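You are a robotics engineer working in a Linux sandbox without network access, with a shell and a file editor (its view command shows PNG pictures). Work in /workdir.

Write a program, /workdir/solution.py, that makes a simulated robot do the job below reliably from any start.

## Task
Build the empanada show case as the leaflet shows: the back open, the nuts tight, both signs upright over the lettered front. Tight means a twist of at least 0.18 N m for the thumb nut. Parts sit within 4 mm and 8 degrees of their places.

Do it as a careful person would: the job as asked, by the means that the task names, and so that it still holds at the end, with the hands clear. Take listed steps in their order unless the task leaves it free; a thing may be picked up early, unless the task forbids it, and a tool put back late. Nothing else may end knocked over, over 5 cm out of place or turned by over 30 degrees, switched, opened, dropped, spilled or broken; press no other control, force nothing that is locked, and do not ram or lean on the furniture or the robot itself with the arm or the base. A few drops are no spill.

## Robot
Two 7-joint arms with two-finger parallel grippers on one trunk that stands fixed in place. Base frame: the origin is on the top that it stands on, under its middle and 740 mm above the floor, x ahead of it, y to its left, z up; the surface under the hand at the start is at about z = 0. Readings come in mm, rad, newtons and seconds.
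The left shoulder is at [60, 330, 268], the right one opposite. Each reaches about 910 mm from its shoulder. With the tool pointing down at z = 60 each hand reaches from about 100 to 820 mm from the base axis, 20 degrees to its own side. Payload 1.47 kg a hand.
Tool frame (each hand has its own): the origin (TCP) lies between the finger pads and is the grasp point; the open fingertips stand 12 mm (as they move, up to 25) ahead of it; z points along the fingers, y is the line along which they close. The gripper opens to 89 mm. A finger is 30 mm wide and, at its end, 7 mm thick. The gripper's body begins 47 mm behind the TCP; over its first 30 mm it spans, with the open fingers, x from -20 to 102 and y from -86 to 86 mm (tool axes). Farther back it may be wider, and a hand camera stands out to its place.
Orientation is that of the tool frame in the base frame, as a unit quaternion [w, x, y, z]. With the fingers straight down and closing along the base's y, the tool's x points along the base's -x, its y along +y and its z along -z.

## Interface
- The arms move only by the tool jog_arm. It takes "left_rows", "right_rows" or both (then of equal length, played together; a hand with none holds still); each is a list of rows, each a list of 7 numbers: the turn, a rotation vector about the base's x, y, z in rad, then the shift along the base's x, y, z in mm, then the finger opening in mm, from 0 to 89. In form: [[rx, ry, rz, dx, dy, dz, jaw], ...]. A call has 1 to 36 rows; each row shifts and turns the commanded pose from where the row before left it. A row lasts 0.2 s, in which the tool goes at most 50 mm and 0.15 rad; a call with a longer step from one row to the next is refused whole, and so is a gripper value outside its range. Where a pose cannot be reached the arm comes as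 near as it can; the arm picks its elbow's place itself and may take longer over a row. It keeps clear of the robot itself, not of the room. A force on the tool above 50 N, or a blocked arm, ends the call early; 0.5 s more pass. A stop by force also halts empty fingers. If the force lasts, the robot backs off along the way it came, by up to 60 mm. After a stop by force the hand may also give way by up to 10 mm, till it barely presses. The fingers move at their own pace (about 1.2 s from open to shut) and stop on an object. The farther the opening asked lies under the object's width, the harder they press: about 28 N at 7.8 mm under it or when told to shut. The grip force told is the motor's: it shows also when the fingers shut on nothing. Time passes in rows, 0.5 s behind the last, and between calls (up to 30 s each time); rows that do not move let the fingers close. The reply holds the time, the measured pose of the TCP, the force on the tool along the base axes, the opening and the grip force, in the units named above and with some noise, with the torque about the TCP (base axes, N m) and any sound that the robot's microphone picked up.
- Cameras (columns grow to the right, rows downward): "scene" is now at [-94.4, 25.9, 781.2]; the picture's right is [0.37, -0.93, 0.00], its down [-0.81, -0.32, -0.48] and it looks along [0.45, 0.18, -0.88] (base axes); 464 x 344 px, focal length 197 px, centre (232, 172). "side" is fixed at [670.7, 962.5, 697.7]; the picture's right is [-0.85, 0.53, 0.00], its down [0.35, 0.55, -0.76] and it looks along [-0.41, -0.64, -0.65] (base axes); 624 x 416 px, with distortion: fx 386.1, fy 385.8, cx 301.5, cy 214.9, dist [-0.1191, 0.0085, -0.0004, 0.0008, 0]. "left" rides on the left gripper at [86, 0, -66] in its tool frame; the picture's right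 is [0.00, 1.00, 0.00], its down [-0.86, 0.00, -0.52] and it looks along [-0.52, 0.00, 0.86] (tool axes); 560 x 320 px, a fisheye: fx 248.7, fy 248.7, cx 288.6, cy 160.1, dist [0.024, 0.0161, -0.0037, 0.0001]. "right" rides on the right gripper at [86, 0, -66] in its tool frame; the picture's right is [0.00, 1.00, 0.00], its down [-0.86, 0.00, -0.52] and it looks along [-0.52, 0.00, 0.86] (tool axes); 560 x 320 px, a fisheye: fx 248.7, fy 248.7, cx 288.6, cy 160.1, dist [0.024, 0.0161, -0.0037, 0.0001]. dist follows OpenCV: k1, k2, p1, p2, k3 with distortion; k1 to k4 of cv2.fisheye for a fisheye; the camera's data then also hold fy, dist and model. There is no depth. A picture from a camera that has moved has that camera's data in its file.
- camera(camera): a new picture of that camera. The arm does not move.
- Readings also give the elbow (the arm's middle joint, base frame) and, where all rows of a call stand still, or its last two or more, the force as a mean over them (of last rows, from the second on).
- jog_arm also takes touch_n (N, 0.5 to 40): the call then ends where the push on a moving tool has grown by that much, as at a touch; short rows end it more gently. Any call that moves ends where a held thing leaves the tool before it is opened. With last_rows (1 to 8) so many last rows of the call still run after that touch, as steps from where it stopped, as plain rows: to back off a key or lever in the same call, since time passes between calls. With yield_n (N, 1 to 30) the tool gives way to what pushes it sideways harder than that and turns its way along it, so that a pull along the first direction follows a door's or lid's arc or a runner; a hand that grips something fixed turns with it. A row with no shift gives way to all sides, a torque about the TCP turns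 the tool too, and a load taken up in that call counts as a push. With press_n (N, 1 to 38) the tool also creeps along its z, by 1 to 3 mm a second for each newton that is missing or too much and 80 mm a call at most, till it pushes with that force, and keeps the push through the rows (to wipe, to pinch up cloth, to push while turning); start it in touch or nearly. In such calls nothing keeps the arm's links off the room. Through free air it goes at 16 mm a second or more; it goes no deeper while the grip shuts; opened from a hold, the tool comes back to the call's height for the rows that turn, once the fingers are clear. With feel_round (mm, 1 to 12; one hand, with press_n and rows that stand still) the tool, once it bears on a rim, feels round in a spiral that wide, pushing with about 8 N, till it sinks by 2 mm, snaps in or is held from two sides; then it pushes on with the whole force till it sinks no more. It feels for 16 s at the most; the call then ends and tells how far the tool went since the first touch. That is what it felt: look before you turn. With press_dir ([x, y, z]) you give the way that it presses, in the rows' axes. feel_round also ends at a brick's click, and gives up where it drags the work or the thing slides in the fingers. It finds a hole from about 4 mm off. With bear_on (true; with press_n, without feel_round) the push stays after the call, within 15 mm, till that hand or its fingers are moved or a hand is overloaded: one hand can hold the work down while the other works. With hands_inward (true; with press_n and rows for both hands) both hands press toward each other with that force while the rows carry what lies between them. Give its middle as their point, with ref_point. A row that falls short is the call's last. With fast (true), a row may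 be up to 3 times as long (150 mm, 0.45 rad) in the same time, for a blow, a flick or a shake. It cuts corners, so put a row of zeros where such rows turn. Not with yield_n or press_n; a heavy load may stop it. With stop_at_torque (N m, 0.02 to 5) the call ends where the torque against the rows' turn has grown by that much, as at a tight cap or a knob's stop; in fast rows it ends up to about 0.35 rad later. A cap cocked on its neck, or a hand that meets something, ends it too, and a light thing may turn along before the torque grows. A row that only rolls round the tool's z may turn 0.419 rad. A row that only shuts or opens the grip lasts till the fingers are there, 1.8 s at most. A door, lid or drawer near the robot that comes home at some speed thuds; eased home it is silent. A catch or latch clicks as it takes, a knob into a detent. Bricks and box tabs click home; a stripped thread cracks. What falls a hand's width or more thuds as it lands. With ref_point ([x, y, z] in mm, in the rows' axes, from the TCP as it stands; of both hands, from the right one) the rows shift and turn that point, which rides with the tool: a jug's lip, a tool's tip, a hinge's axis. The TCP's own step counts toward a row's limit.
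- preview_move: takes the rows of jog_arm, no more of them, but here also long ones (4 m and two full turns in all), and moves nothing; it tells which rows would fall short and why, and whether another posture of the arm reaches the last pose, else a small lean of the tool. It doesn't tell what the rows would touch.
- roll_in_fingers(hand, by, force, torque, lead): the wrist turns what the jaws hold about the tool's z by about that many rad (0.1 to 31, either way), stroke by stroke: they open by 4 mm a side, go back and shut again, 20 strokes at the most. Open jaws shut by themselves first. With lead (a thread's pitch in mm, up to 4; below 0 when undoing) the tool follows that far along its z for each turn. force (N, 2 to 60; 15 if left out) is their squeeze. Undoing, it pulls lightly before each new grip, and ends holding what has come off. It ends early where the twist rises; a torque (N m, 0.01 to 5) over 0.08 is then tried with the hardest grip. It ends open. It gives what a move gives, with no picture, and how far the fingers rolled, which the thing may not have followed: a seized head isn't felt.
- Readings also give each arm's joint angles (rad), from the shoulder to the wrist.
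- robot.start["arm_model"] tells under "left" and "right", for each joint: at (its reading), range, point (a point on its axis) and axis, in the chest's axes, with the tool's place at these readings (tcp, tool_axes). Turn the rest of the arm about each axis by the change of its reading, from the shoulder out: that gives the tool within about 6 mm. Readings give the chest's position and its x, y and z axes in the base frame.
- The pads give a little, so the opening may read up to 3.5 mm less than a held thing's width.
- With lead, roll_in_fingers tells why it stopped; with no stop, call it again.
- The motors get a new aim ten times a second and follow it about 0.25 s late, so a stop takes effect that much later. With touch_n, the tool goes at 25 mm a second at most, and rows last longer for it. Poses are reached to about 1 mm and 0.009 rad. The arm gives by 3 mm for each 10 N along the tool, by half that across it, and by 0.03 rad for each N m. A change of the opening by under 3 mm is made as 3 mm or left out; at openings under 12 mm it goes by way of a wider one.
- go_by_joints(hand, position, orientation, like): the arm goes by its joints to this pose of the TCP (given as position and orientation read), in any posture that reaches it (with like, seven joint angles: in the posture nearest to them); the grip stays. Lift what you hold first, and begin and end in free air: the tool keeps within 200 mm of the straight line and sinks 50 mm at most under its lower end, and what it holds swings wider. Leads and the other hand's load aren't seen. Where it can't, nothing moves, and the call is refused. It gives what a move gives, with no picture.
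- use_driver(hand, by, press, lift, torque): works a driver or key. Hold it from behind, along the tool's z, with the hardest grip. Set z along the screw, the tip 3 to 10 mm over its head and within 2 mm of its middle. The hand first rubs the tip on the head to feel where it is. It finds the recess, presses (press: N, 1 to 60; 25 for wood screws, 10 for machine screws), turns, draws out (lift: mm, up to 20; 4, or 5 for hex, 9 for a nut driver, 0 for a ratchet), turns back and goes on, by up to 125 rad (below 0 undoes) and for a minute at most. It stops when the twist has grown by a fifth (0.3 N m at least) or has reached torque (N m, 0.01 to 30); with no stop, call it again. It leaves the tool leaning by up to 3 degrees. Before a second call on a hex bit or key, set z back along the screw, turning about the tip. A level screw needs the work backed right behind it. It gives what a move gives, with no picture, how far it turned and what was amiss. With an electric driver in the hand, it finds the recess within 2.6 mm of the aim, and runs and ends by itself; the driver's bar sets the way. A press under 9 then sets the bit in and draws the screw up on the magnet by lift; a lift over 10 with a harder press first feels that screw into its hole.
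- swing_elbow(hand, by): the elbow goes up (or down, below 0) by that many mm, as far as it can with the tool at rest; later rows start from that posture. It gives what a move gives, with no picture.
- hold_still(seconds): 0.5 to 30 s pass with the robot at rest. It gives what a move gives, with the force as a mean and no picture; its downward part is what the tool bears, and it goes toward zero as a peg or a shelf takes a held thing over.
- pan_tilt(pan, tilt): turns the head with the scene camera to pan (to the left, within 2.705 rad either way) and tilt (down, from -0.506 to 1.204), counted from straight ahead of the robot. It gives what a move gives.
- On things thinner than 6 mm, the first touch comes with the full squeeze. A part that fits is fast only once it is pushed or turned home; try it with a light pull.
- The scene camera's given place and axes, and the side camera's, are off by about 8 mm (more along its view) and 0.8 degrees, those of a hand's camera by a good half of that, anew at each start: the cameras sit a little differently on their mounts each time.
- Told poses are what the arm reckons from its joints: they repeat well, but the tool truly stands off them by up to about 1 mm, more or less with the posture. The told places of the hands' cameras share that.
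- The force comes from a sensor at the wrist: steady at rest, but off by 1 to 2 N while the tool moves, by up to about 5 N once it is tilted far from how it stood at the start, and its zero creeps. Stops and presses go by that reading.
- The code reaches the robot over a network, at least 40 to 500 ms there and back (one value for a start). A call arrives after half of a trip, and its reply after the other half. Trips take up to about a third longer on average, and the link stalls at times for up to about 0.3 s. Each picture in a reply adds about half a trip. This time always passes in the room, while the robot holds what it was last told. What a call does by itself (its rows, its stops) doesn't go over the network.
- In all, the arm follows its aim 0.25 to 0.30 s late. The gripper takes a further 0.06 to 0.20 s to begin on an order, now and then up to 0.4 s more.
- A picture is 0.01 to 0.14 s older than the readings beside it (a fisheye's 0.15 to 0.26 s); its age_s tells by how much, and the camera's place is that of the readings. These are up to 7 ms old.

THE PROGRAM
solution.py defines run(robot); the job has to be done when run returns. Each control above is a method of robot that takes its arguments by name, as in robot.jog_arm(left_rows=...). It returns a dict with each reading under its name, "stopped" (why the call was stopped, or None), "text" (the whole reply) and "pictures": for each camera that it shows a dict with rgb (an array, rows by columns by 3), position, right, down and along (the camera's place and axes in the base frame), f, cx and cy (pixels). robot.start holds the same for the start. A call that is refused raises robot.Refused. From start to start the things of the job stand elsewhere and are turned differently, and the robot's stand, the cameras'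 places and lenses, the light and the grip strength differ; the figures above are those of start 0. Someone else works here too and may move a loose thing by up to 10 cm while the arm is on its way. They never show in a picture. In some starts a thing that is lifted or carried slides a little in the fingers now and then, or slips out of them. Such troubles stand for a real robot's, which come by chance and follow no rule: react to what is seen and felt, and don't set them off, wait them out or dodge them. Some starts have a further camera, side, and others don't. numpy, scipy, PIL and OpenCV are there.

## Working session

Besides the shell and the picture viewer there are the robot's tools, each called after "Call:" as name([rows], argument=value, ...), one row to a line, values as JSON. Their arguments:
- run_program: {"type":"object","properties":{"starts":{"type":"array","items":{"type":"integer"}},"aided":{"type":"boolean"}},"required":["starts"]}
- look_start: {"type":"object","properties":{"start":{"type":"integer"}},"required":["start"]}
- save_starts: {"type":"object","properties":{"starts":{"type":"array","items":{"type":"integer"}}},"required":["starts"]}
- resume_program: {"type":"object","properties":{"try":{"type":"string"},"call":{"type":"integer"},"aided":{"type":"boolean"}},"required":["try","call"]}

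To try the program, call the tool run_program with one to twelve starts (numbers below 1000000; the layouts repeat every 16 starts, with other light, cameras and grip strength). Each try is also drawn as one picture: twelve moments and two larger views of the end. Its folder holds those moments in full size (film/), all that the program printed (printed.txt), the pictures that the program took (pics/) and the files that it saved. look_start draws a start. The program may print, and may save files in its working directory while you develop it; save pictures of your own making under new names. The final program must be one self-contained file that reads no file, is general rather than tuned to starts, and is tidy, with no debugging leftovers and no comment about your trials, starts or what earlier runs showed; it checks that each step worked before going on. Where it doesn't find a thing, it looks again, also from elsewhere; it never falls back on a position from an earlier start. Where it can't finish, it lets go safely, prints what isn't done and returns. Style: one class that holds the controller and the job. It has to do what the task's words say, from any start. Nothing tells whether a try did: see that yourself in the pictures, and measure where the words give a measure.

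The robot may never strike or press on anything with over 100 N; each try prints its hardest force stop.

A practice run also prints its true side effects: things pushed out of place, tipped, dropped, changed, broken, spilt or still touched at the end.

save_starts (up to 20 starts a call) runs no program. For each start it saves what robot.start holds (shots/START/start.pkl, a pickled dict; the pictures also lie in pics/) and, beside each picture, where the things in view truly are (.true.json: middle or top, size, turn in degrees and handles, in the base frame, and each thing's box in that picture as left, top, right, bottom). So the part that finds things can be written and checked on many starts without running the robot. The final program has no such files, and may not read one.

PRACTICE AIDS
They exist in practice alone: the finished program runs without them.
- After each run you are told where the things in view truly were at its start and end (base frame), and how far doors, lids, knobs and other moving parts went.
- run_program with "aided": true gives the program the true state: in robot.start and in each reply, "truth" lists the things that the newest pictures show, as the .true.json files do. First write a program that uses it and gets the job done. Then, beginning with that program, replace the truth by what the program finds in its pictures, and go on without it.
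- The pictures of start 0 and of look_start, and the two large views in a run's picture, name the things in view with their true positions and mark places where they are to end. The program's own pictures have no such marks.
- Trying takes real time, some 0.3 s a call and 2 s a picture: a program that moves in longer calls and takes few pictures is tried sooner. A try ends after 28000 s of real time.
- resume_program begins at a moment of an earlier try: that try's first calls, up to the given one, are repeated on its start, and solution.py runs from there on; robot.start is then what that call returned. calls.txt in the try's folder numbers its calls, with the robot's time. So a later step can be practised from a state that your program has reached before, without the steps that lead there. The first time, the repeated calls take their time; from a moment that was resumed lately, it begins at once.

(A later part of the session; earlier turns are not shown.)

View /workdir/v/a.png

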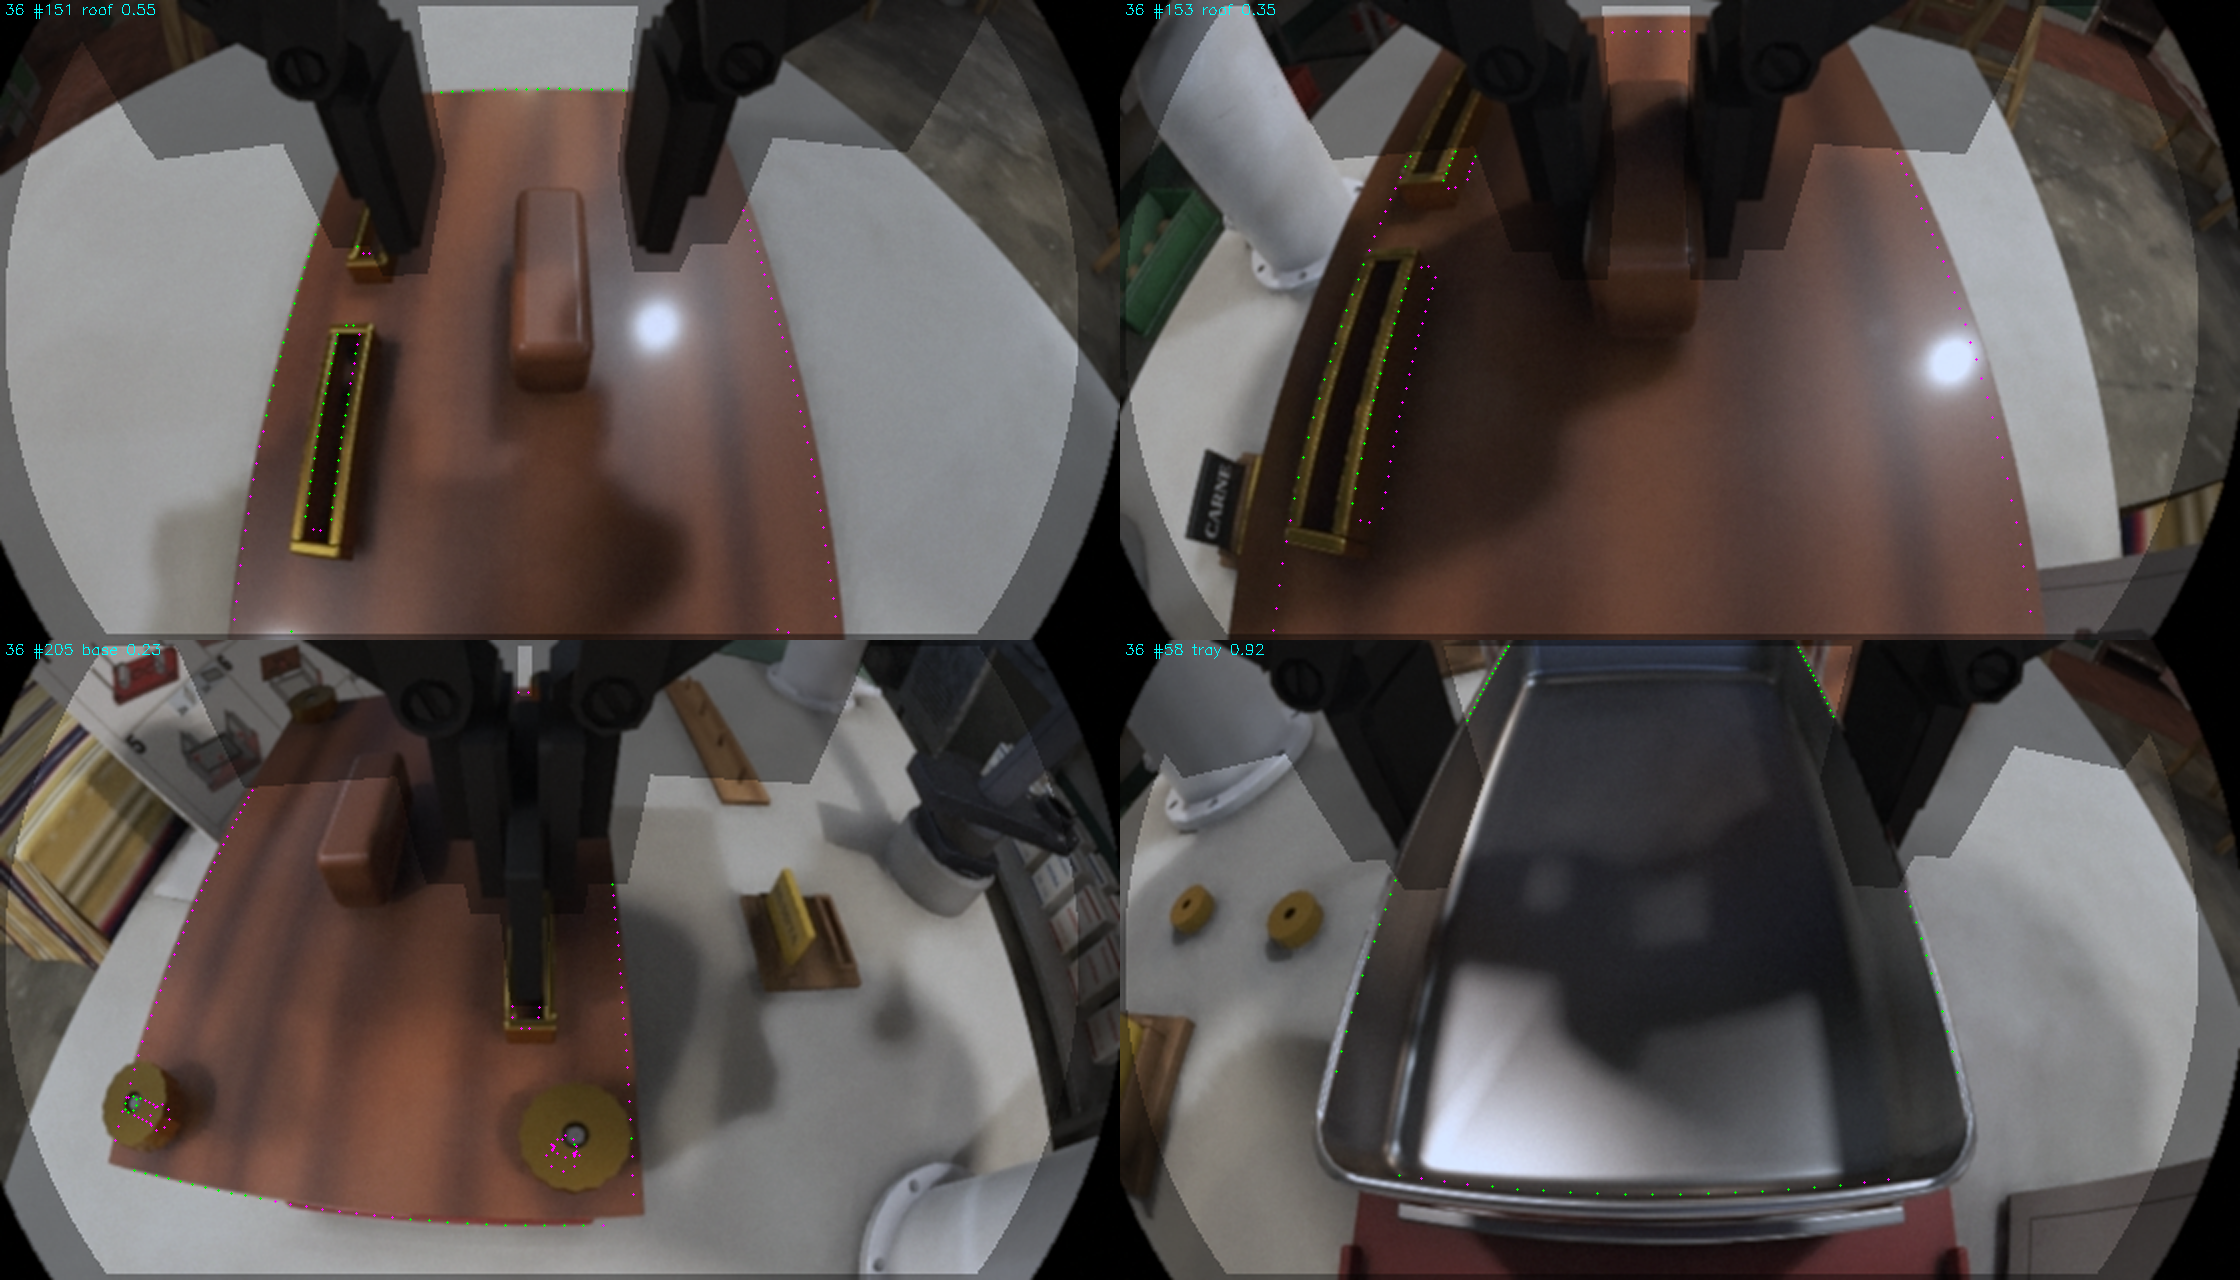

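```bash
cd /workdir; ls; ls runs; wc -l src/*; cat mk.sh; cat src/a_head.py
```

```text
__pycache__
bak
cal.pkl
cal0.pkl
cal0.py
cal1.py
cam.py
data.py
eng.py
ex1.py
ex2.py
geo.py
lg
lg.sh
lib.py
mk.sh
mont.py
o0
o1
off.py
ph.py
pics
runs
shots
show.py
solution.py
spots.pkl
src
start0
t.py
t2.py
v
002_start0
003_start0
004_start0
005_start0
006_start0
007_start0
008_start0
009_start0
010_start0
011_start0
012_start1
012_start2
012_start3
012_start4
013_start16
013_start21
013_start22
013_start23
013_start24
013_start25
013_start26
013_start27
013_start28
013_start29
013_start30
013_start31
014_start0
014_start1
014_start2
014_start3
015_start1
015_start11
015_start2
015_start4
015_start5
015_start6
016_start33
016_start34
016_start36
016_start37
016_start38
016_start43
  261 src/a_head.py
  202 src/b_move.py
  203 src/b_see.py
  382 src/c_job.py
   99 src/dev.py
 1147 total
#!/bin/bash
# mk.sh [final | python expression for ONLY]
cd /workdir; cat src/a_head.py src/b_move.py src/b_see.py src/c_job.py > solution.py
if [ "$1" != final ]; then cat src/dev.py >> solution.py; echo "ONLY = ${1:-None}" >> solution.py; fi
python3 -m py_compile solution.py && wc -l solution.py
"""Builds the empanada show case.

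Things are found in the pictures of a hand camera: roughly by colour and shape on
a plan of the table, then exactly by fitting their edges. Lengths are in mm and
angles in degrees. Poses are 4 x 4 matrices in the robot's base frame. A thing's
own frame lies in the middle of its underside, with x along its length; the case
has its lettered front towards its -y.
"""
import itertools
from types import SimpleNamespace

import cv2
import numpy as np
from numpy.linalg import inv, norm
from scipy.optimize import least_squares
from scipy.spatial.transform import Rotation

# Half length, half width and height.
SIZE = {
    'base': (120, 80, 27), 'roof': (120, 80, 6), 'tray': (75, 42.5, 20),
    'tea light': (19, 19, 16), 'nut': (13, 13, 13), 'post': (12, 12, 120),
    'long pane': (94.5, 2, 118), 'short pane': (54.5, 2, 118),
    'black sign': (28, 3, 44), 'yellow sign': (28, 3, 44),
    'post rack': (113.5, 20, 8), 'pane rack': (109, 56, 8), 'sign rack': (39, 39.5, 8),
}
ROUND = ('tea light', 'nut')
PANES = ('long pane', 'short pane')
RACKS = {
    'pane rack': [('long pane', 0, 45), ('short pane', 45, 0), ('short pane', -45, -45)],
    'post rack': [('post', x, 0) for x in (-90, -30, 30, 90)],
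    'sign rack': [('yellow sign', 0, 24), ('black sign', 0, -24)],
}
RODS = [(102, -62), (102, 62), (-102, 62), (-102, -62)]
RINGS = (-28, 28)
HOLDERS = {'black sign': (-42, -52), 'yellow sign': (42, -52)}
DECK, LEDGE, EAVES, ROOF_TOP, ROD_TOP = 27, 53, 147, 153, 167  # heights of the case
PITCH = 1.0  # of the rods' thread
TIGHT = 0.27  # N m

# Height of the TCP over the thing's underside, its width there, and the opening to come with.
GRASP = {
    'tea light': (31, 38, 58), 'tray': (16.5, 85, 89), 'post': (105, 24, 42),
    'long pane': (105, 4, 24), 'short pane': (105, 4, 24), 'roof': (35.5, 20, 46),
    'nut': (28.5, 26, 46), 'black sign': (46, 6, 24), 'yellow sign': (46, 6, 24),
}
SEARCH = (0, 1.2, -1.2, 2.4, -2.4, 0.6, -0.6, 3.6, -3.6)  # sideways offsets at which a slot is tried
CRUISE = 315  # height at which the TCP crosses the table
SURVEY = [(400, 560, 180), (300, 400, 90), (400, 300, 180), (300, 200, -90),
          (220, -20, -90), (300, -170, 180), (380, 0, 180)]  # x, y and yaw of the hand

# Colour contrasts that mark an edge; ANY takes every change of colour.
RED, WARM, YELLOW, BLACK, ANY = (1, -.5, -.5), (1, 0, -1), (.3, .7, -1), (-.5, -.5, 0), (0, 0, 0)

DOWN = np.diag([-1.0, 1.0, -1.0, 1.0])  # the tool with its fingers straight down
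TABLE = ((0, -360), (640, 720))  # the area in which things are sought


class Trouble(Exception):
    """A step did not go as planned."""


class Thing(SimpleNamespace):
    """A part or a rack: its kind, its pose, and the other things, if any, that show where it is."""

    def __init__(self, kind, where, marks=None):
        super().__init__(kind=kind, where=where, marks=marks)


def pose(x=0, y=0, z=0, roll=0, pitch=0, yaw=0):
    """A shift and a turn, the latter given as a rotation vector."""
    matrix = np.eye(4)
    matrix[:3, :3] = cv2.Rodrigues(np.radians([float(roll), pitch, yaw]))[0]
    matrix[:3, 3] = x, y, z
    return matrix


def at(frame, points):
    return np.asarray(points, float) @ frame[:3, :3].T + frame[:3, 3]


def heading(frame):
    return np.degrees(np.arctan2(frame[1, 0], frame[0, 0]))


def apart(a, b):
    """Distance of two poses in plan."""
    return norm(a[:2, 3] - b[:2, 3])


def difference(a, b):
    """The shift and the rotation vector that lead from pose a to pose b."""
    return np.r_[b[:3, 3] - a[:3, 3], Rotation.from_matrix(b[:3, :3] @ a[:3, :3].T).as_rotvec(degrees=True)]


def between(a, b, share):
    change = share * difference(a, b)
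    result = pose(0, 0, 0, *change[3:]) @ a
    result[:3, 3] = a[:3, 3] + change[:3]
    return result


def turns(kind):
    """The turns about the upright after which a thing has the same outline."""
    return range(0, 360, 15 if kind in ROUND else 90 if kind in ('post', 'sign rack') else 180)


def ramp(value, zero, one):
    return np.clip((value - zero) / (one - zero), 0, 1)


def fingertip(opening):
    """How far the fingertips stand ahead of the TCP."""
    return np.interp(opening, (0, 26, 38, 60, 89), (24.7, 25.2, 24.2, 21.0, 12.2))


def block(low, high, step):
    """Points that fill a box."""
    axes = [np.linspace(a, b, int(np.ceil((b - a) / step)) + 1) for a, b in zip(low, high)]
    return np.stack(np.meshgrid(*axes), -1).reshape(-1, len(axes))


def hand_points(opening):
    """Points that fill the hand and its camera, in the tool's frame."""
    gap, tip = opening / 2, fingertip(opening)
    finger = np.vstack([block((-15, gap, tip - 14), (15, gap + 8, tip), 6),
                        block((-15, gap, tip - 40), (15, gap + 16, tip - 14), 8),
                        block((-15, gap, -47), (15, gap + 44, tip - 42), 8)])
    boxes = [((-22, -42 - gap, -77), (22, 42 + gap, -47)), ((-42, -58, -250), (42, 58, -77)),
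             ((70, -17, -100), (115, 17, -47)), ((-57, -20, -135), (100, 20, -77))]
    return np.vstack([finger, finger * [1, -1, 1], *(block(low, high, 10) for low, high in boxes)])


def bulk(kind):
    """Upright boxes that hold a thing: rows of x, y, half length, half width and height."""
    boxes = [(0, 0, *SIZE[kind])]
    if kind == 'base':
        boxes += [(x, y, 3, 3, ROD_TOP) for x, y in RODS] + [(x, 0, 12, 48, LEDGE + 9) for x in (-70, 70)]
    if kind == 'roof':
        boxes += [(0, 0, 28, 10, 34)] + [(x, y, 32, 7, 17) for x, y in HOLDERS.values()]
    return boxes


def moved(frame, edges):
    return np.c_[at(frame, edges[:, :3]), edges[:, 3:6] @ frame[:3, :3].T, edges[:, 6:]]


# An edge is a row of point, direction and contrast, with the thing on its left.

def line(a, b, count, contrast=ANY):
    a, b = np.array(a, float), np.array(b, float)
    share = (np.arange(count)[:, None] + 0.5) / count
    return np.hstack([a + share * (b - a), np.tile([*(b - a) / norm(b - a), *contrast], (count, 1))])


def circle(x, y, z, radius, count, contrast=ANY):
    angle = np.linspace(0, 2 * np.pi, count, endpoint=False)
    c, s, o = np.cos(angle), np.sin(angle), np.zeros(count)
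    return np.c_[x + radius * c, y + radius * s, z + o, -s, c, o, np.tile(contrast, (count, 1))]


def rounded(edges, radius, eye):
    """The outline, seen from the eye, of edges that are rounded by a radius."""
    outward = np.cross(edges[:, 3:6], eye - edges[:, :3])
    return np.c_[edges[:, :3] + radius * outward / norm(outward, axis=1)[:, None], edges[:, 3:]]


def tube(axis, radius, eye):
    return rounded(np.vstack([axis, axis * [1, 1, 1, -1, -1, -1, 1, 1, 1]]), radius, eye)


def rim(half_x, half_y, top, inset, step, contrast=ANY, foot=None, eye=None, x=0, y=0):
    """The sides of a rectangle; with a foot, those that face the eye are taken down there."""
    sides = []
    for normal, out, half in (((1, 0), half_x, half_y), ((0, 1), half_y, half_x),
                              ((-1, 0), half_x, half_y), ((0, -1), half_y, half_x)):
        middle = np.array([x + out * normal[0], y + out * normal[1], top], float)
        if foot is not None and (eye - middle)[:2] @ normal > 0:
            middle[2] = foot
        along = np.array([-normal[1], normal[0], 0]) * max(half - inset, 0.5)
        sides.append(line(middle - along, middle + along, max(2, int(2 * norm(along) / step)), contrast))
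    return np.vstack(sides)


def flanks(half_x, half_y, low, high, count, eye, contrast=ANY):
    """The two upright edges that bound a box as seen from the eye."""
    corners = np.array(list(itertools.product((-half_x, half_x), (-half_y, half_y))))
    sight = (corners - eye[:2]) @ [1, 1j]
    bearing = np.angle(sight / -(eye[0] + 1j * eye[1]))
    left, right = corners[bearing.argmax()], corners[bearing.argmin()]
    return np.vstack([line((*left, high), (*left, low), count, contrast),
                      line((*right, low), (*right, high), count, contrast)])


def outline(kind, eye):
    """The edges of a thing that show from an eye, both in the thing's frame."""
    if kind == 'ring':
        return tube(circle(0, 0, 3, 21.9, 20, YELLOW), 2.2, eye)
    if kind == 'rod':
        return tube(line((0, 0, 60), (0, 0, 150), 14), 2.8, eye)
    if kind == 'rod tip':
        return np.vstack([tube(line((0, 0, 155), (0, 0, 165), 5), 2.8, eye), circle(0, 0, ROD_TOP, 2.5, 8)])
    half_x, half_y, height = SIZE[kind]
    if kind == 'base':
        bound = rim(half_x - 2.8, half_y - 2.8, height - 2.8, 28, 4, RED, 3.8, eye)
        facing = bound[bound[:, 2] < 10, :]
        brow = np.c_[facing[:, :2] + 1.8 * facing[:, [4, 3]] * [1, -1], np.full(len(facing), height - 0.7), facing[:, 3:]]
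        return np.vstack([rounded(bound, 2.8, eye), brow])
    if kind == 'roof':
        return np.vstack([rounded(rim(half_x - 1, half_y - 1, height - 1, 4, 5, WARM, 1, eye), 1, eye)]
                         + [circle(x, y, height, 4.2, 8) for x, y in RODS]
                         + [rim(28.9, 3.5, 17, 1.5, 3, BLACK, x=x, y=y) for x, y in HOLDERS.values()])
    if kind in RACKS:
        return rim(half_x, half_y, height, 4, 4, WARM, 0, eye)
    if kind == 'tray':
        return rounded(rim(half_x - 1.3, half_y - 1.6, height - 1, 10, 3), 1, eye)
    if kind in ROUND:
        foot = circle(0, 0, 0, half_x, 40)
        facing = ((eye - foot[:, :3]) * foot[:, :3])[:, :2].sum(1) > 0
        hole = [circle(0, 0, height, 3, 16)] if kind == 'nut' else []
        return np.vstack([circle(0, 0, height, half_x - 0.3, 40), foot[facing][::2], *hole])
    if kind == 'post':
        quarter = np.vstack([line((11.7, -11, height), (11.7, -4, height), 4),
                             line((11.7, 4, height), (11.7, 11, height), 4),
                             line((11, -3.2, height), (8, -3.2, height), 2),
                             line((8, 3.2, height), (11, 3.2, height), 2),
                             line((6.8, -2.5, height), (6.8, 2.5, height), 2),
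                             line((3.7, 2.8, height), (3.7, -2.8, height), 3)])
        return np.vstack([moved(pose(yaw=turn), quarter) for turn in turns(kind)]
                         + [flanks(11.8, 11.8, 4, height - 4, 16, eye)])
    if kind in PANES:
        x = half_x - 13.6
        return tube(np.vstack([line((-x, 0, 30), (-x, 0, 98), 16, RED), line((x, 0, 30), (x, 0, 98), 16, RED),
                               line((6 - x, 0, 109.5), (x - 6, 0, 109.5), 24, RED)]), 2.2, eye)
    contrast = YELLOW if kind == 'yellow sign' else BLACK
    top = rim(half_x - 0.3, half_y - 0.3, height, 1, 2.5, contrast)
    far = np.cross(top[:, 3:6], eye - top[:, :3])[:, 2] > 0
    return np.vstack([top[far], flanks(half_x - 0.2, half_y - 0.2, 14, height - 2, 12, eye, contrast)])


def stencil(kind):
    """How a thing looks from above: rows of (tint, height, weight, points in plan)."""
    half_x, half_y, height = SIZE[kind]
    margin = 8 if kind in ROUND else 14
    points = block((-half_x - margin, -half_y - margin), (half_x + margin, half_y + margin), margin / 10)
    if kind in ROUND:
        beyond = norm(points, axis=1) - half_x
    else:
        beyond = (abs(points) - [half_x, half_y]).max(1)
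    inside, around = points[beyond < -1], points[(beyond > 3) & (beyond < margin)]
    if kind == 'tea light':
        return [('ring', height, 0.8, points[abs(beyond) < 1]), ('cream', height, 0.4, inside),
                ('cream', height, -0.4, around), ('warm', height, -1, inside), ('dark', height, -0.5, inside)]
    if kind == 'nut':
        return [('ring', height, 0.5, points[abs(beyond) < 1]), ('yellow', height, 0.6, inside),
                ('warm', height, -0.8, around)]
    tint = {'base': 'red', 'tray': 'dark'}.get(kind, 'wood')
    rows = [(tint, height, 1, inside), (tint, height, -1, around)]
    if kind == 'roof':
        front = block((-74, -59), (74, -45), 1)
        rows += [('yellow', 17, 0.3, front), ('yellow', 17, -0.3, -front)]
    return rows
```

```bash
cd /workdir; cat src/b_move.py
```

```text
class Builder:
    """Does the job with the left hand; the right one stays out of the way."""

    def __init__(self, robot):
        self.robot = robot
        self.reading = dict(robot.start)
        self.mount = np.eye(4)  # the camera's true place, seen from the told one
        self.white = None  # the camera's colour cast
        self.case = None  # pose of the base
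        self.bench = None  # a free patch of the table
        self.loose, self.built = [], []  # things on the table, and on the case in its frame
        self.held = self.hold = None  # the thing in the hand, and its pose in the tool's frame
        self.use('left')

    # ---------------------------------------------------------------- moving

    def use(self, hand):
        self.hand, self.model = hand, self.robot.start['arm_model'][hand]
        self.shoulder = np.add(self.robot.start['chest position'], self.model['point'][0])
        self.aim, self.jaw = self.tool(), min(self.read('width'), 89)

    def call(self, control, **arguments):
        reply = getattr(self.robot, control)(**arguments)
        self.reading.update(reply)
        return reply

    def read(self, name):
        return self.reading[f'{self.hand}_{name}']

    def tool(self):
        """The measured pose of the tool."""
        tool = pose(*self.read('position'))
        tool[:3, :3] = Rotation.from_quat(np.roll(self.read('orientation'), -1)).as_matrix()
        return tool

    def rows(self, path, jaws):
        changes = [difference(a, b) for a, b in zip([self.aim, *path], path)]
        return [np.r_[np.radians(c[3:]), c[:3], jaw].tolist() for c, jaw in zip(changes, jaws)]

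    def follow(self, path, jaws=None, **options):
        """Leads the tool through a path of one pose a row; tells whether nothing stopped it."""
        jaws = jaws or [self.jaw] * len(path)
        for first in range(0, len(path), 36):
            start, part = self.aim, path[first:first + 36]
            reply = self.call('jog_arm', **{f'{self.hand}_rows': self.rows(part, jaws[first:])}, **options)
            self.aim, self.jaw = part[-1], jaws[first + len(part) - 1]
            short = 'out of reach' in reply['text']
            if "on the row's line" in reply['text']:
                passed = [between(a, b, k / 20) for a, b in zip([start, *part], part) for k in range(21)]
                self.aim = min(passed, key=lambda where: norm(difference(where, self.tool())))
            elif reply['stopped'] or short or 'press_n' in options:
                self.aim = self.tool()
            if self.held and not self.gripping(self.held.kind):
                raise Trouble(f'the {self.held.kind} left the fingers')
            if short:
                raise Trouble('the arm could not reach')
            if reply['stopped']:
                return False
        return True

    def straight(self, target, step):
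        change = difference(self.aim, target)
        count = int(max(norm(change[:3]) / step, norm(change[3:]) / min(step, 8))) + 1
        return [between(self.aim, target, (k + 1) / count) for k in range(count)]

    def move(self, target, step=40):
        """Moves straight through free air."""
        for _ in range(2):
            if not self.follow(self.straight(target, step)):
                raise Trouble('the hand met something')
            miss = difference(target, self.tool())
            if norm(miss[:3]) < 2 and norm(miss[3:]) < 1:
                return
            self.aim = self.tool()  # a press has left the commanded pose elsewhere

    def touch(self, target, force=3, step=3):
        """Moves slowly and straight; tells whether the tool touched something on its way."""
        return not self.follow(self.straight(target, step), touch_n=force)

    def feel(self, radius):
        """Feels round for the way in, pressing down."""
        self.follow([self.aim] * 3, press_n=8, feel_round=radius)

    def grip(self, opening):
        self.follow([self.aim], [float(np.clip(opening, 0, 89))])

    def gripping(self, kind):
        return -2.5 < self.read('width') - GRASP[kind][1] < 2

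    @staticmethod
    def backed(tool):
        """The tool drawn back along its fingers to cruising height."""
        return tool @ pose(z=min(0, (CRUISE - tool[2, 3]) / tool[2, 2]))

    def polar(self, tool):
        """A pose as bearing and distance from the shoulder, height, and twist of the wrist."""
        x, y = tool[:2, 3] - self.shoulder[:2]
        bearing, yaw = np.degrees([np.arctan2(y, x), np.arctan2(-tool[0, 1], tool[1, 1])])
        return np.array([bearing, np.hypot(x, y), tool[2, 3], (yaw - bearing) % 360 - 180])

    def upright(self, bearing, distance, height, twist):
        return (pose(*self.shoulder[:2], yaw=bearing) @ pose(distance, 0, height, yaw=twist + 180)) @ DOWN

    def posture(self, target):
        """Joint angles for a pose, with the elbow over the line from shoulder to hand."""
        points, axes = np.array(self.model['point']), np.array(self.model['axis'])
        home = pose(*self.model['tcp'])
        home[:3, :3] = np.transpose(self.model['tool_axes'])

        def miss(angles):
            arm = pose(*self.robot.start['chest position'])
            for turn, point, axis in zip(np.degrees(angles - self.model['at']), points, axes):
                arm = arm @ pose(*point, *turn * axis) @ pose(*-point)
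            return np.r_[((arm @ home - target) / [1, 1, 1, 300]).ravel(), angles[2]]

        bearing, _, _, twist = np.radians(self.polar(target))
        return least_squares(miss, [bearing * axes[0, 2], 0, 0, 1.8, 0, 1.4, twist * axes[6, 2]]).x

    def rise(self):
        if self.aim[2, 3] < CRUISE - 1:
            self.move(self.backed(self.aim))

    def travel(self, target):
        """Rises, then crosses the table to a high pose: by the joints, or with a load in an even sweep."""
        self.rise()
        if not self.held:
            turn = np.roll(Rotation.from_matrix(target[:3, :3]).as_quat(), 1)
            try:
                stopped = self.call('go_by_joints', hand=self.hand, position=target[:3, 3].tolist(),
                                    orientation=turn.tolist(), like=self.posture(target).tolist())['stopped']
                self.aim = self.tool() if stopped else target
                if not stopped:
                    return
            except self.robot.Refused:
                pass
        start, end = self.polar(self.aim), self.polar(target)
        leans = inv(self.upright(*start)) @ self.aim, inv(self.upright(*end)) @ target

        def sweep(shares):
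            return [self.upright(*start + share * (end - start)) @ between(*leans, share) for share in shares]

        coarse = sweep(np.linspace(0, 1, 11))
        pace = max(max(norm(change[:3]) / 46, norm(change[3:]) / 8) for change in map(difference, coarse, coarse[1:]))
        speeds = np.r_[0.3, 0.7, np.ones(max(0, int(10 * pace))), 0.7, 0.3]
        if not self.follow(sweep(np.cumsum(speeds) / speeds.sum())):
            raise Trouble('the hand met something')

    # ---------------------------------------------------------------- choosing poses

    def clearance(self, tool, opening, ignore):
        """The room that the hand has in a pose, from the table, the robot's feet and the things."""
        points = at(tool, hand_points(opening))
        room = [at(tool, [115, 0, -47])[2]]  # under the camera
        things = [(thing.kind, thing.where) for thing in self.loose if thing is not ignore]
        things += [(thing.kind, self.case @ thing.where) for thing in self.built] + [('base', self.case)]
        for kind, where in things:
            if apart(where, tool) < 380:
                local = at(inv(where), points)
                room += [(abs(local - [x, y, -999]) - [half_x, half_y, top + 999]).max(1).min()
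                         for x, y, half_x, half_y, top in bulk(kind)]
        for x, y, radius, top in self.feet():
            room.append(np.maximum(norm(points[:, :2] - [x, y], axis=1) - radius, points[:, 2] - top).min())
        return min(room)

    def feet(self):
        """The robot's own upright parts: x, y, radius and height."""
        x, y, z = self.shoulder
        return [(x, y, 50, z + 60), (x, y, 64, 12), (x, -y, 50, z + 60), (0, 0, 25, 800), (20, 0, 55, 115)]

    def strain(self, tool):
        """How ill a pose suits the arm, in the same coin as millimetres of missing room."""
        flange = at(tool, [0, 0, -247]) - self.shoulder
        outward = np.r_[flange[:2], 0] - tool[:3, 2] * (flange[:2] @ tool[:2, 2])
        reach = norm(flange - 76 * outward / norm(outward))
        twist = abs(self.polar(tool)[3])
        return max(0, 165 - reach) / 2 + max(0, reach - 630) * 2 + max(0, twist - 150) + 99 * (twist > 168)

    def ranked(self, tools, opening, ignore=None):
        """Poses of the tool, best first: with room, easy for the arm, upright, and the camera away from the leaflet."""
        def cost(tool):
            way = [between(tool, self.backed(tool), share) for share in ((0, 1) if tool[2, 2] < -0.999 else (0, .2, .5, 1))]
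            room = min(self.clearance(where, opening, ignore) for where in way[:-1])
            lean = np.degrees(np.arccos(min(1, -tool[2, 2])))
            return (max(0, 20 - room) + 6 * max(0, 4 - room) + max(map(self.strain, way))
                    + 12 * (lean > 8) + lean / 5 + 6 * max(0, tool[0, 0]) * ramp(tool[0, 3], 250, 350)
                    + abs(self.polar(tool)[3] - self.polar(self.aim)[3]) / 120)

        return sorted(tools, key=cost)

    def reachable(self, tool):
        rows = self.rows(self.straight(tool, 40), itertools.repeat(self.jaw))
        return 'every row is in reach' in self.call('preview_move', **{f'{self.hand}_rows': rows})['text']

    def go_over(self, tools, opening, ignore=None):
        """Brings the hand high over the best of some poses that it can reach, and returns that pose."""
        for tool in self.ranked(tools, opening, ignore)[:6]:
            self.travel(self.backed(tool))
            if self.reachable(tool):
                return tool
        raise Trouble('the arm could not reach')
```

```bash
cd /workdir; cat src/b_see.py
```

```text
    # ---------------------------------------------------------------- pictures

    def develop(self, picture, tool, opening):
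        """Turns a picture into a view: white balanced, with the fingers masked out."""
        axes = Rotation.from_matrix(np.array([picture[k] for k in ('right', 'down', 'along')], float).T)
        view = SimpleNamespace(told=pose(*picture['position']), tool=tool, lens=picture, tints=None)
        view.told[:3, :3] = axes.as_matrix()
        rgb = picture['rgb'].astype(np.float32)
        rows, columns = np.indices(rgb.shape[:2])
        view.free = (np.hypot(columns - picture['cx'], rows - picture['cy']) < 1.08 * picture['f']).astype(np.uint8)
        view.free[:3] = view.free[-3:] = view.free[:, :3] = view.free[:, -3:] = 0
        tip, gap = fingertip(opening) + 1, opening / 2 - 1
        for side in (1, -1):
            for depths, thickness in (((tip - 16, tip), 10), ((tip - 45, tip - 10), 18), ((-60, tip - 38), 46)):
                self.hide(view, at(tool, block((-17, gap, depths[0]), (17, gap + thickness, depths[1]), 9) * [1, side, 1]))
        if self.white is None:
            pixels = rgb[view.free > 0][::7]
            level = pixels.max(1)
            self.white = np.median(pixels[(level > np.median(level)) & (pixels.min(1) > 0.65 * level)], 0)
        view.rgb = rgb * (160 / self.white).astype(np.float32)
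        return view

    def hide(self, view, points):
        hull = cv2.convexHull(np.round(self.project(view, points)).astype(np.int32))
        cv2.fillConvexPoly(view.free, hull, 0)

    def project(self, view, points):
        camera = view.told @ self.mount
        local = (points - camera[:3, 3]) @ camera[:3, :3]
        radius = np.hypot(local[..., 0], local[..., 1]) + 1e-9
        angle, lens = np.arctan2(radius, local[..., 2]), view.lens
        scale = angle * np.polyval([*lens['dist'][::-1], 1], angle ** 2) / radius
        return local[..., :2] * scale[..., None] * [lens['f'], lens['fy']] + [lens['cx'], lens['cy']]

    @staticmethod
    def sample(image, pixels):
        return cv2.remap(image, pixels.astype(np.float32), None, cv2.INTER_LINEAR)

    @staticmethod
    def tints(view):
        """How much each pixel looks like each of the things' colours, from 0 to 1."""
        if view.tints is None:
            r, g, b = np.log(cv2.GaussianBlur(view.rgb, (0, 0), 0.7) + 10).transpose(2, 0, 1)
            warm, hue, light = ramp(r - b, 0.14, 0.34), r - 2 * g + b, np.exp(g) / 170
            red, yellow = ramp(hue, 0.4, 0.6), ramp(r - b, 0.08, 0.25) * ramp(hue, -0.08, -0.25)
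            view.tints = {'warm': warm, 'red': red, 'yellow': yellow, 'wood': warm * (1 - red) * (1 - yellow),
                          'dark': (1 - warm) * ramp(light, 0.75, 0.5), 'cream': ramp(g - b, 0, 0.05), 'ring': g}
        return view.tints

    # ---------------------------------------------------------------- finding things roughly

    def chart(self, views, names, plan, height):
        """Tints on a level plane, averaged over the views that show each spot."""
        points = np.dstack([plan, np.full(plan.shape[:2], height)])
        totals, weight = dict.fromkeys(names, 0), 0.05
        for view in views:
            pixels, sight = self.project(view, points), view.told[:3, 3] - points
            seen = self.sample(view.free, pixels) * sight[..., 2] ** 2 / (sight ** 2).sum(2)
            weight += seen
            for name in names:
                value = self.sample(self.tints(view)[name], pixels)
                if name == 'ring':  # the edges' strength and doubled direction
                    slope = cv2.Sobel(value, -1, 1, 0) + 1j * cv2.Sobel(value, -1, 0, 1)
                    value = slope ** 2 / (abs(slope) ** 2 + 0.02)
                totals[name] += seen * value
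        return {name: total / weight for name, total in totals.items()}

    def spot(self, kind, views, taken, count=1, area=TABLE, floor=0):
        """The best places for a kind of thing in an area, as (score, pose), outside the taken things."""
        cell = 1.5 if kind in ROUND else 4
        plan = np.dstack(np.meshgrid(*(np.arange(low, high, cell) for low, high in zip(*area))))
        rows, layers = stencil(kind), []
        charts = {height: self.chart(views, {row[0] for row in rows if row[1] == height}, plan, floor + height)
                  for height in {row[1] for row in rows}}
        for tint, height, weight, points in rows:
            chart, points = charts[height][tint], points @ [1, 1j] / cell
            if tint == 'ring':
                doubled = weight * points ** 2 / abs(points) ** 2
                layers += [(chart.real, doubled.real, points), (chart.imag, doubled.imag, points)]
            else:
                layers.append((chart, np.full(len(points), weight), points))
        half = int(max(abs(points).max() for _, _, points in layers)) + 2
        size = 2 * half + 1
        best, best_yaw = np.full(plan.shape[:2], -1.0), np.zeros(plan.shape[:2])
        for yaw in [0] if kind in ROUND else range(0, 360 if kind == 'roof' else 180, 4):
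            score = 0
            for chart, weights, points in layers:
                turned = np.round(points * np.exp(1j * np.radians(yaw)) + half * (1 + 1j))
                kernel = np.bincount((turned.imag * size + turned.real).astype(int), weights, size ** 2) / len(points)
                score += cv2.filter2D(np.float32(chart), -1, kernel.reshape(size, size), borderType=cv2.BORDER_CONSTANT)
            best_yaw[score > best], best = yaw, np.maximum(best, score)
        found = []
        while len(found) < count:
            for other, where in taken:
                local = (plan - where[:2, 3]) @ where[:2, :2]
                best[(abs(local) < np.add(SIZE[other][:2], 0.6 * SIZE[kind][1])).all(2)] = -1
            index = np.unravel_index(best.argmax(), best.shape)
            found.append((best[index], pose(*plan[index], floor, yaw=best_yaw[index])))
            taken = [(kind, found[-1][1])]
        return found

    # ---------------------------------------------------------------- fitting edges

    def probe(self, view, parts, where, reach):
        """The edges of a thing in a view, with the contrast found along each one's normal.

        The thing is given by its kind, or as a list of (kind, pose) of its parts.
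        """
        eye = (view.told @ self.mount)[:3, 3]
        edges = np.vstack([moved(place, outline(kind, at(inv(where @ place), eye)))
                           for kind, place in ([(parts, pose())] if isinstance(parts, str) else parts)])
        points = at(where, edges[:, :3])
        pixels = self.project(view, points)
        along = self.project(view, at(where, edges[:, :3] + 0.3 * edges[:, 3:6])) - pixels
        along /= norm(along, axis=1)[:, None] + 1e-9
        normal = along[:, ::-1] * [1, -1]
        steps = np.arange(-2 * reach - 2, 2 * reach + 3) / 2
        path = pixels[:, None] + steps[:, None] * normal[:, None]
        colour = sum(self.sample(view.rgb, path + k * along[:, None]) for k in (-1, 0, 1)) / 3
        slope = (colour[:, 4:] + colour[:, 3:-1] - colour[:, 1:-3] - colour[:, :-4]) / 3
        contrast = np.where(edges[:, 6:].any(1)[:, None], np.einsum('ijk,ik->ij', slope, edges[:, 6:]),
                            norm(slope, axis=2) / 1.7) * self.sample(view.free, path[:, 2:-2])
        seen = self.sample(view.free, pixels[None])[0] > 0
        return SimpleNamespace(view=view, points=points[seen], pixels=pixels[seen], normal=normal[seen],
                               contrast=contrast[seen], steps=steps[2:-2])

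    @staticmethod
    def peaks(probe):
        """For each edge, the offset in pixels to the clearest contrast near it, and whether there is one."""
        value, steps = probe.contrast, probe.steps
        crest = (value[:, 1:-1] >= value[:, :-2]) & (value[:, 1:-1] >= value[:, 2:])
        index = (value[:, 1:-1] * crest * np.exp(-0.6 * (steps[1:-1] / steps[-1]) ** 2)).argmax(1) + 1
        before, top, after = (value[np.arange(len(value)), index + k] for k in (-1, 0, 1))
        offset = steps[index] + 0.25 * np.clip((before - after) / np.minimum(before - 2 * top + after, -1e-6), -1, 1)
        return offset, (top >= np.maximum(before, after)) & (top > 3)

    def slopes(self, probe, moves):
        """How far each edge shifts along its normal, in pixels, under each of some small moves."""
        return np.array([((self.project(probe.view, at(move, probe.points)) - probe.pixels) * probe.normal).sum(1)
                         for move in moves]).T

    @staticmethod
    def solve(slopes, offsets, stiffness, drift):
        """A least-squares step that gives little weight to stray edges; stiffness holds back the drift."""
        step = np.zeros(slopes.shape[1])
        for spread in (1.5, 0.8, 0.5, 0.5):
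            weighted = slopes.T / (1 + ((offsets - slopes @ step) / spread) ** 2)
            step = np.linalg.solve(weighted @ slopes + np.diag(stiffness), weighted @ offsets - stiffness * drift)
        return step

    def fit(self, parts, guess, views, doubt, frame=None):
        """Refines a pose that may be off by doubt (x, y, z, roll, pitch, yaw in the frame's axes).

        Returns the pose and the share of the visible edges that the pictures bear out.
        """
        frame = guess if frame is None else frame
        free = np.flatnonzero(doubt)
        axes, doubt, change = np.eye(6)[free], np.array(doubt, float)[free], np.zeros(len(free))
        moves = [frame @ pose(*axis / 10) @ inv(frame) for axis in axes]
        for search in (1, 0.25, 0, 0, 0):
            where = frame @ pose(*change @ axes) @ inv(frame) @ guess
            probes = [self.probe(view, parts, where, 40 if search else 2) for view in views]
            if sum(len(probe.points) for probe in probes) < 12:
                return guess, 0.0
            slopes = 10 * np.vstack([self.slopes(probe, moves) for probe in probes])
            if search:
                pixels = search * doubt * np.percentile(abs(slopes), 90, axis=0)
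                counts = np.clip(np.ceil(pixels / 0.8), 1, 11).astype(int)
                trials = block(-counts, counts, 1) * search * doubt / counts
                value = np.vstack([probe.contrast for probe in probes]).clip(0)
                value = cv2.GaussianBlur(value / (value + 10), (21, 1), max(0.5, (pixels / counts).max()))
                cells = np.clip(2 * trials @ slopes.T + 80.5, 0, 160).astype(int)
                score = value[np.arange(len(value)), cells].mean(1)
                change += trials[(score - 0.01 * norm((change + trials) / doubt, axis=1)).argmax()]
            else:
                offsets, found = map(np.concatenate, zip(*map(self.peaks, probes)))
                change += self.solve(slopes[found], offsets[found], 1 / doubt ** 2, change)
        return frame @ pose(*change @ axes) @ inv(frame) @ guess, np.mean(found & (abs(offsets) < 1))

    def align_camera(self, views, base):
        """Finds how the hand's camera sits on its mount from views all round the base; returns the base's pose."""
        small = [pose(*axis / 10) for axis in np.eye(6)]
        drift = np.zeros(9 + 3 * len(views))
        stiffness = np.r_[np.full(9, 0.01), np.full(3 * len(views), 10.0)]
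        wobble = drift[9:].reshape(-1, 3)  # the arm stands a little differently in each view
        for reach in (9, 7, 5, 3, 2, 2, 2):
            rows, offsets = [], []
            for k, view in enumerate(views):
                probe = self.probe(view, self.landmarks(), pose(*wobble[k]) @ base, reach)
                offset, found = self.peaks(probe)
                camera = view.told @ self.mount
                row = np.zeros((len(offset), len(drift)))
                row[:, :6] = self.slopes(probe, [camera @ inv(move) @ inv(camera) for move in small])
                row[:, 6:9] = self.slopes(probe, [base @ small[i] @ inv(base) for i in (0, 1, 5)])
                row[:, 9 + 3 * k:12 + 3 * k] = self.slopes(probe, small[:3])
                rows.append(10 * row[found])
                offsets.append(offset[found])
            step = self.solve(np.vstack(rows), np.concatenate(offsets), stiffness, drift)
            drift += step
            self.mount = self.mount @ pose(*step[:6])
            base = base @ pose(step[6], step[7], yaw=step[8])
        return base
```

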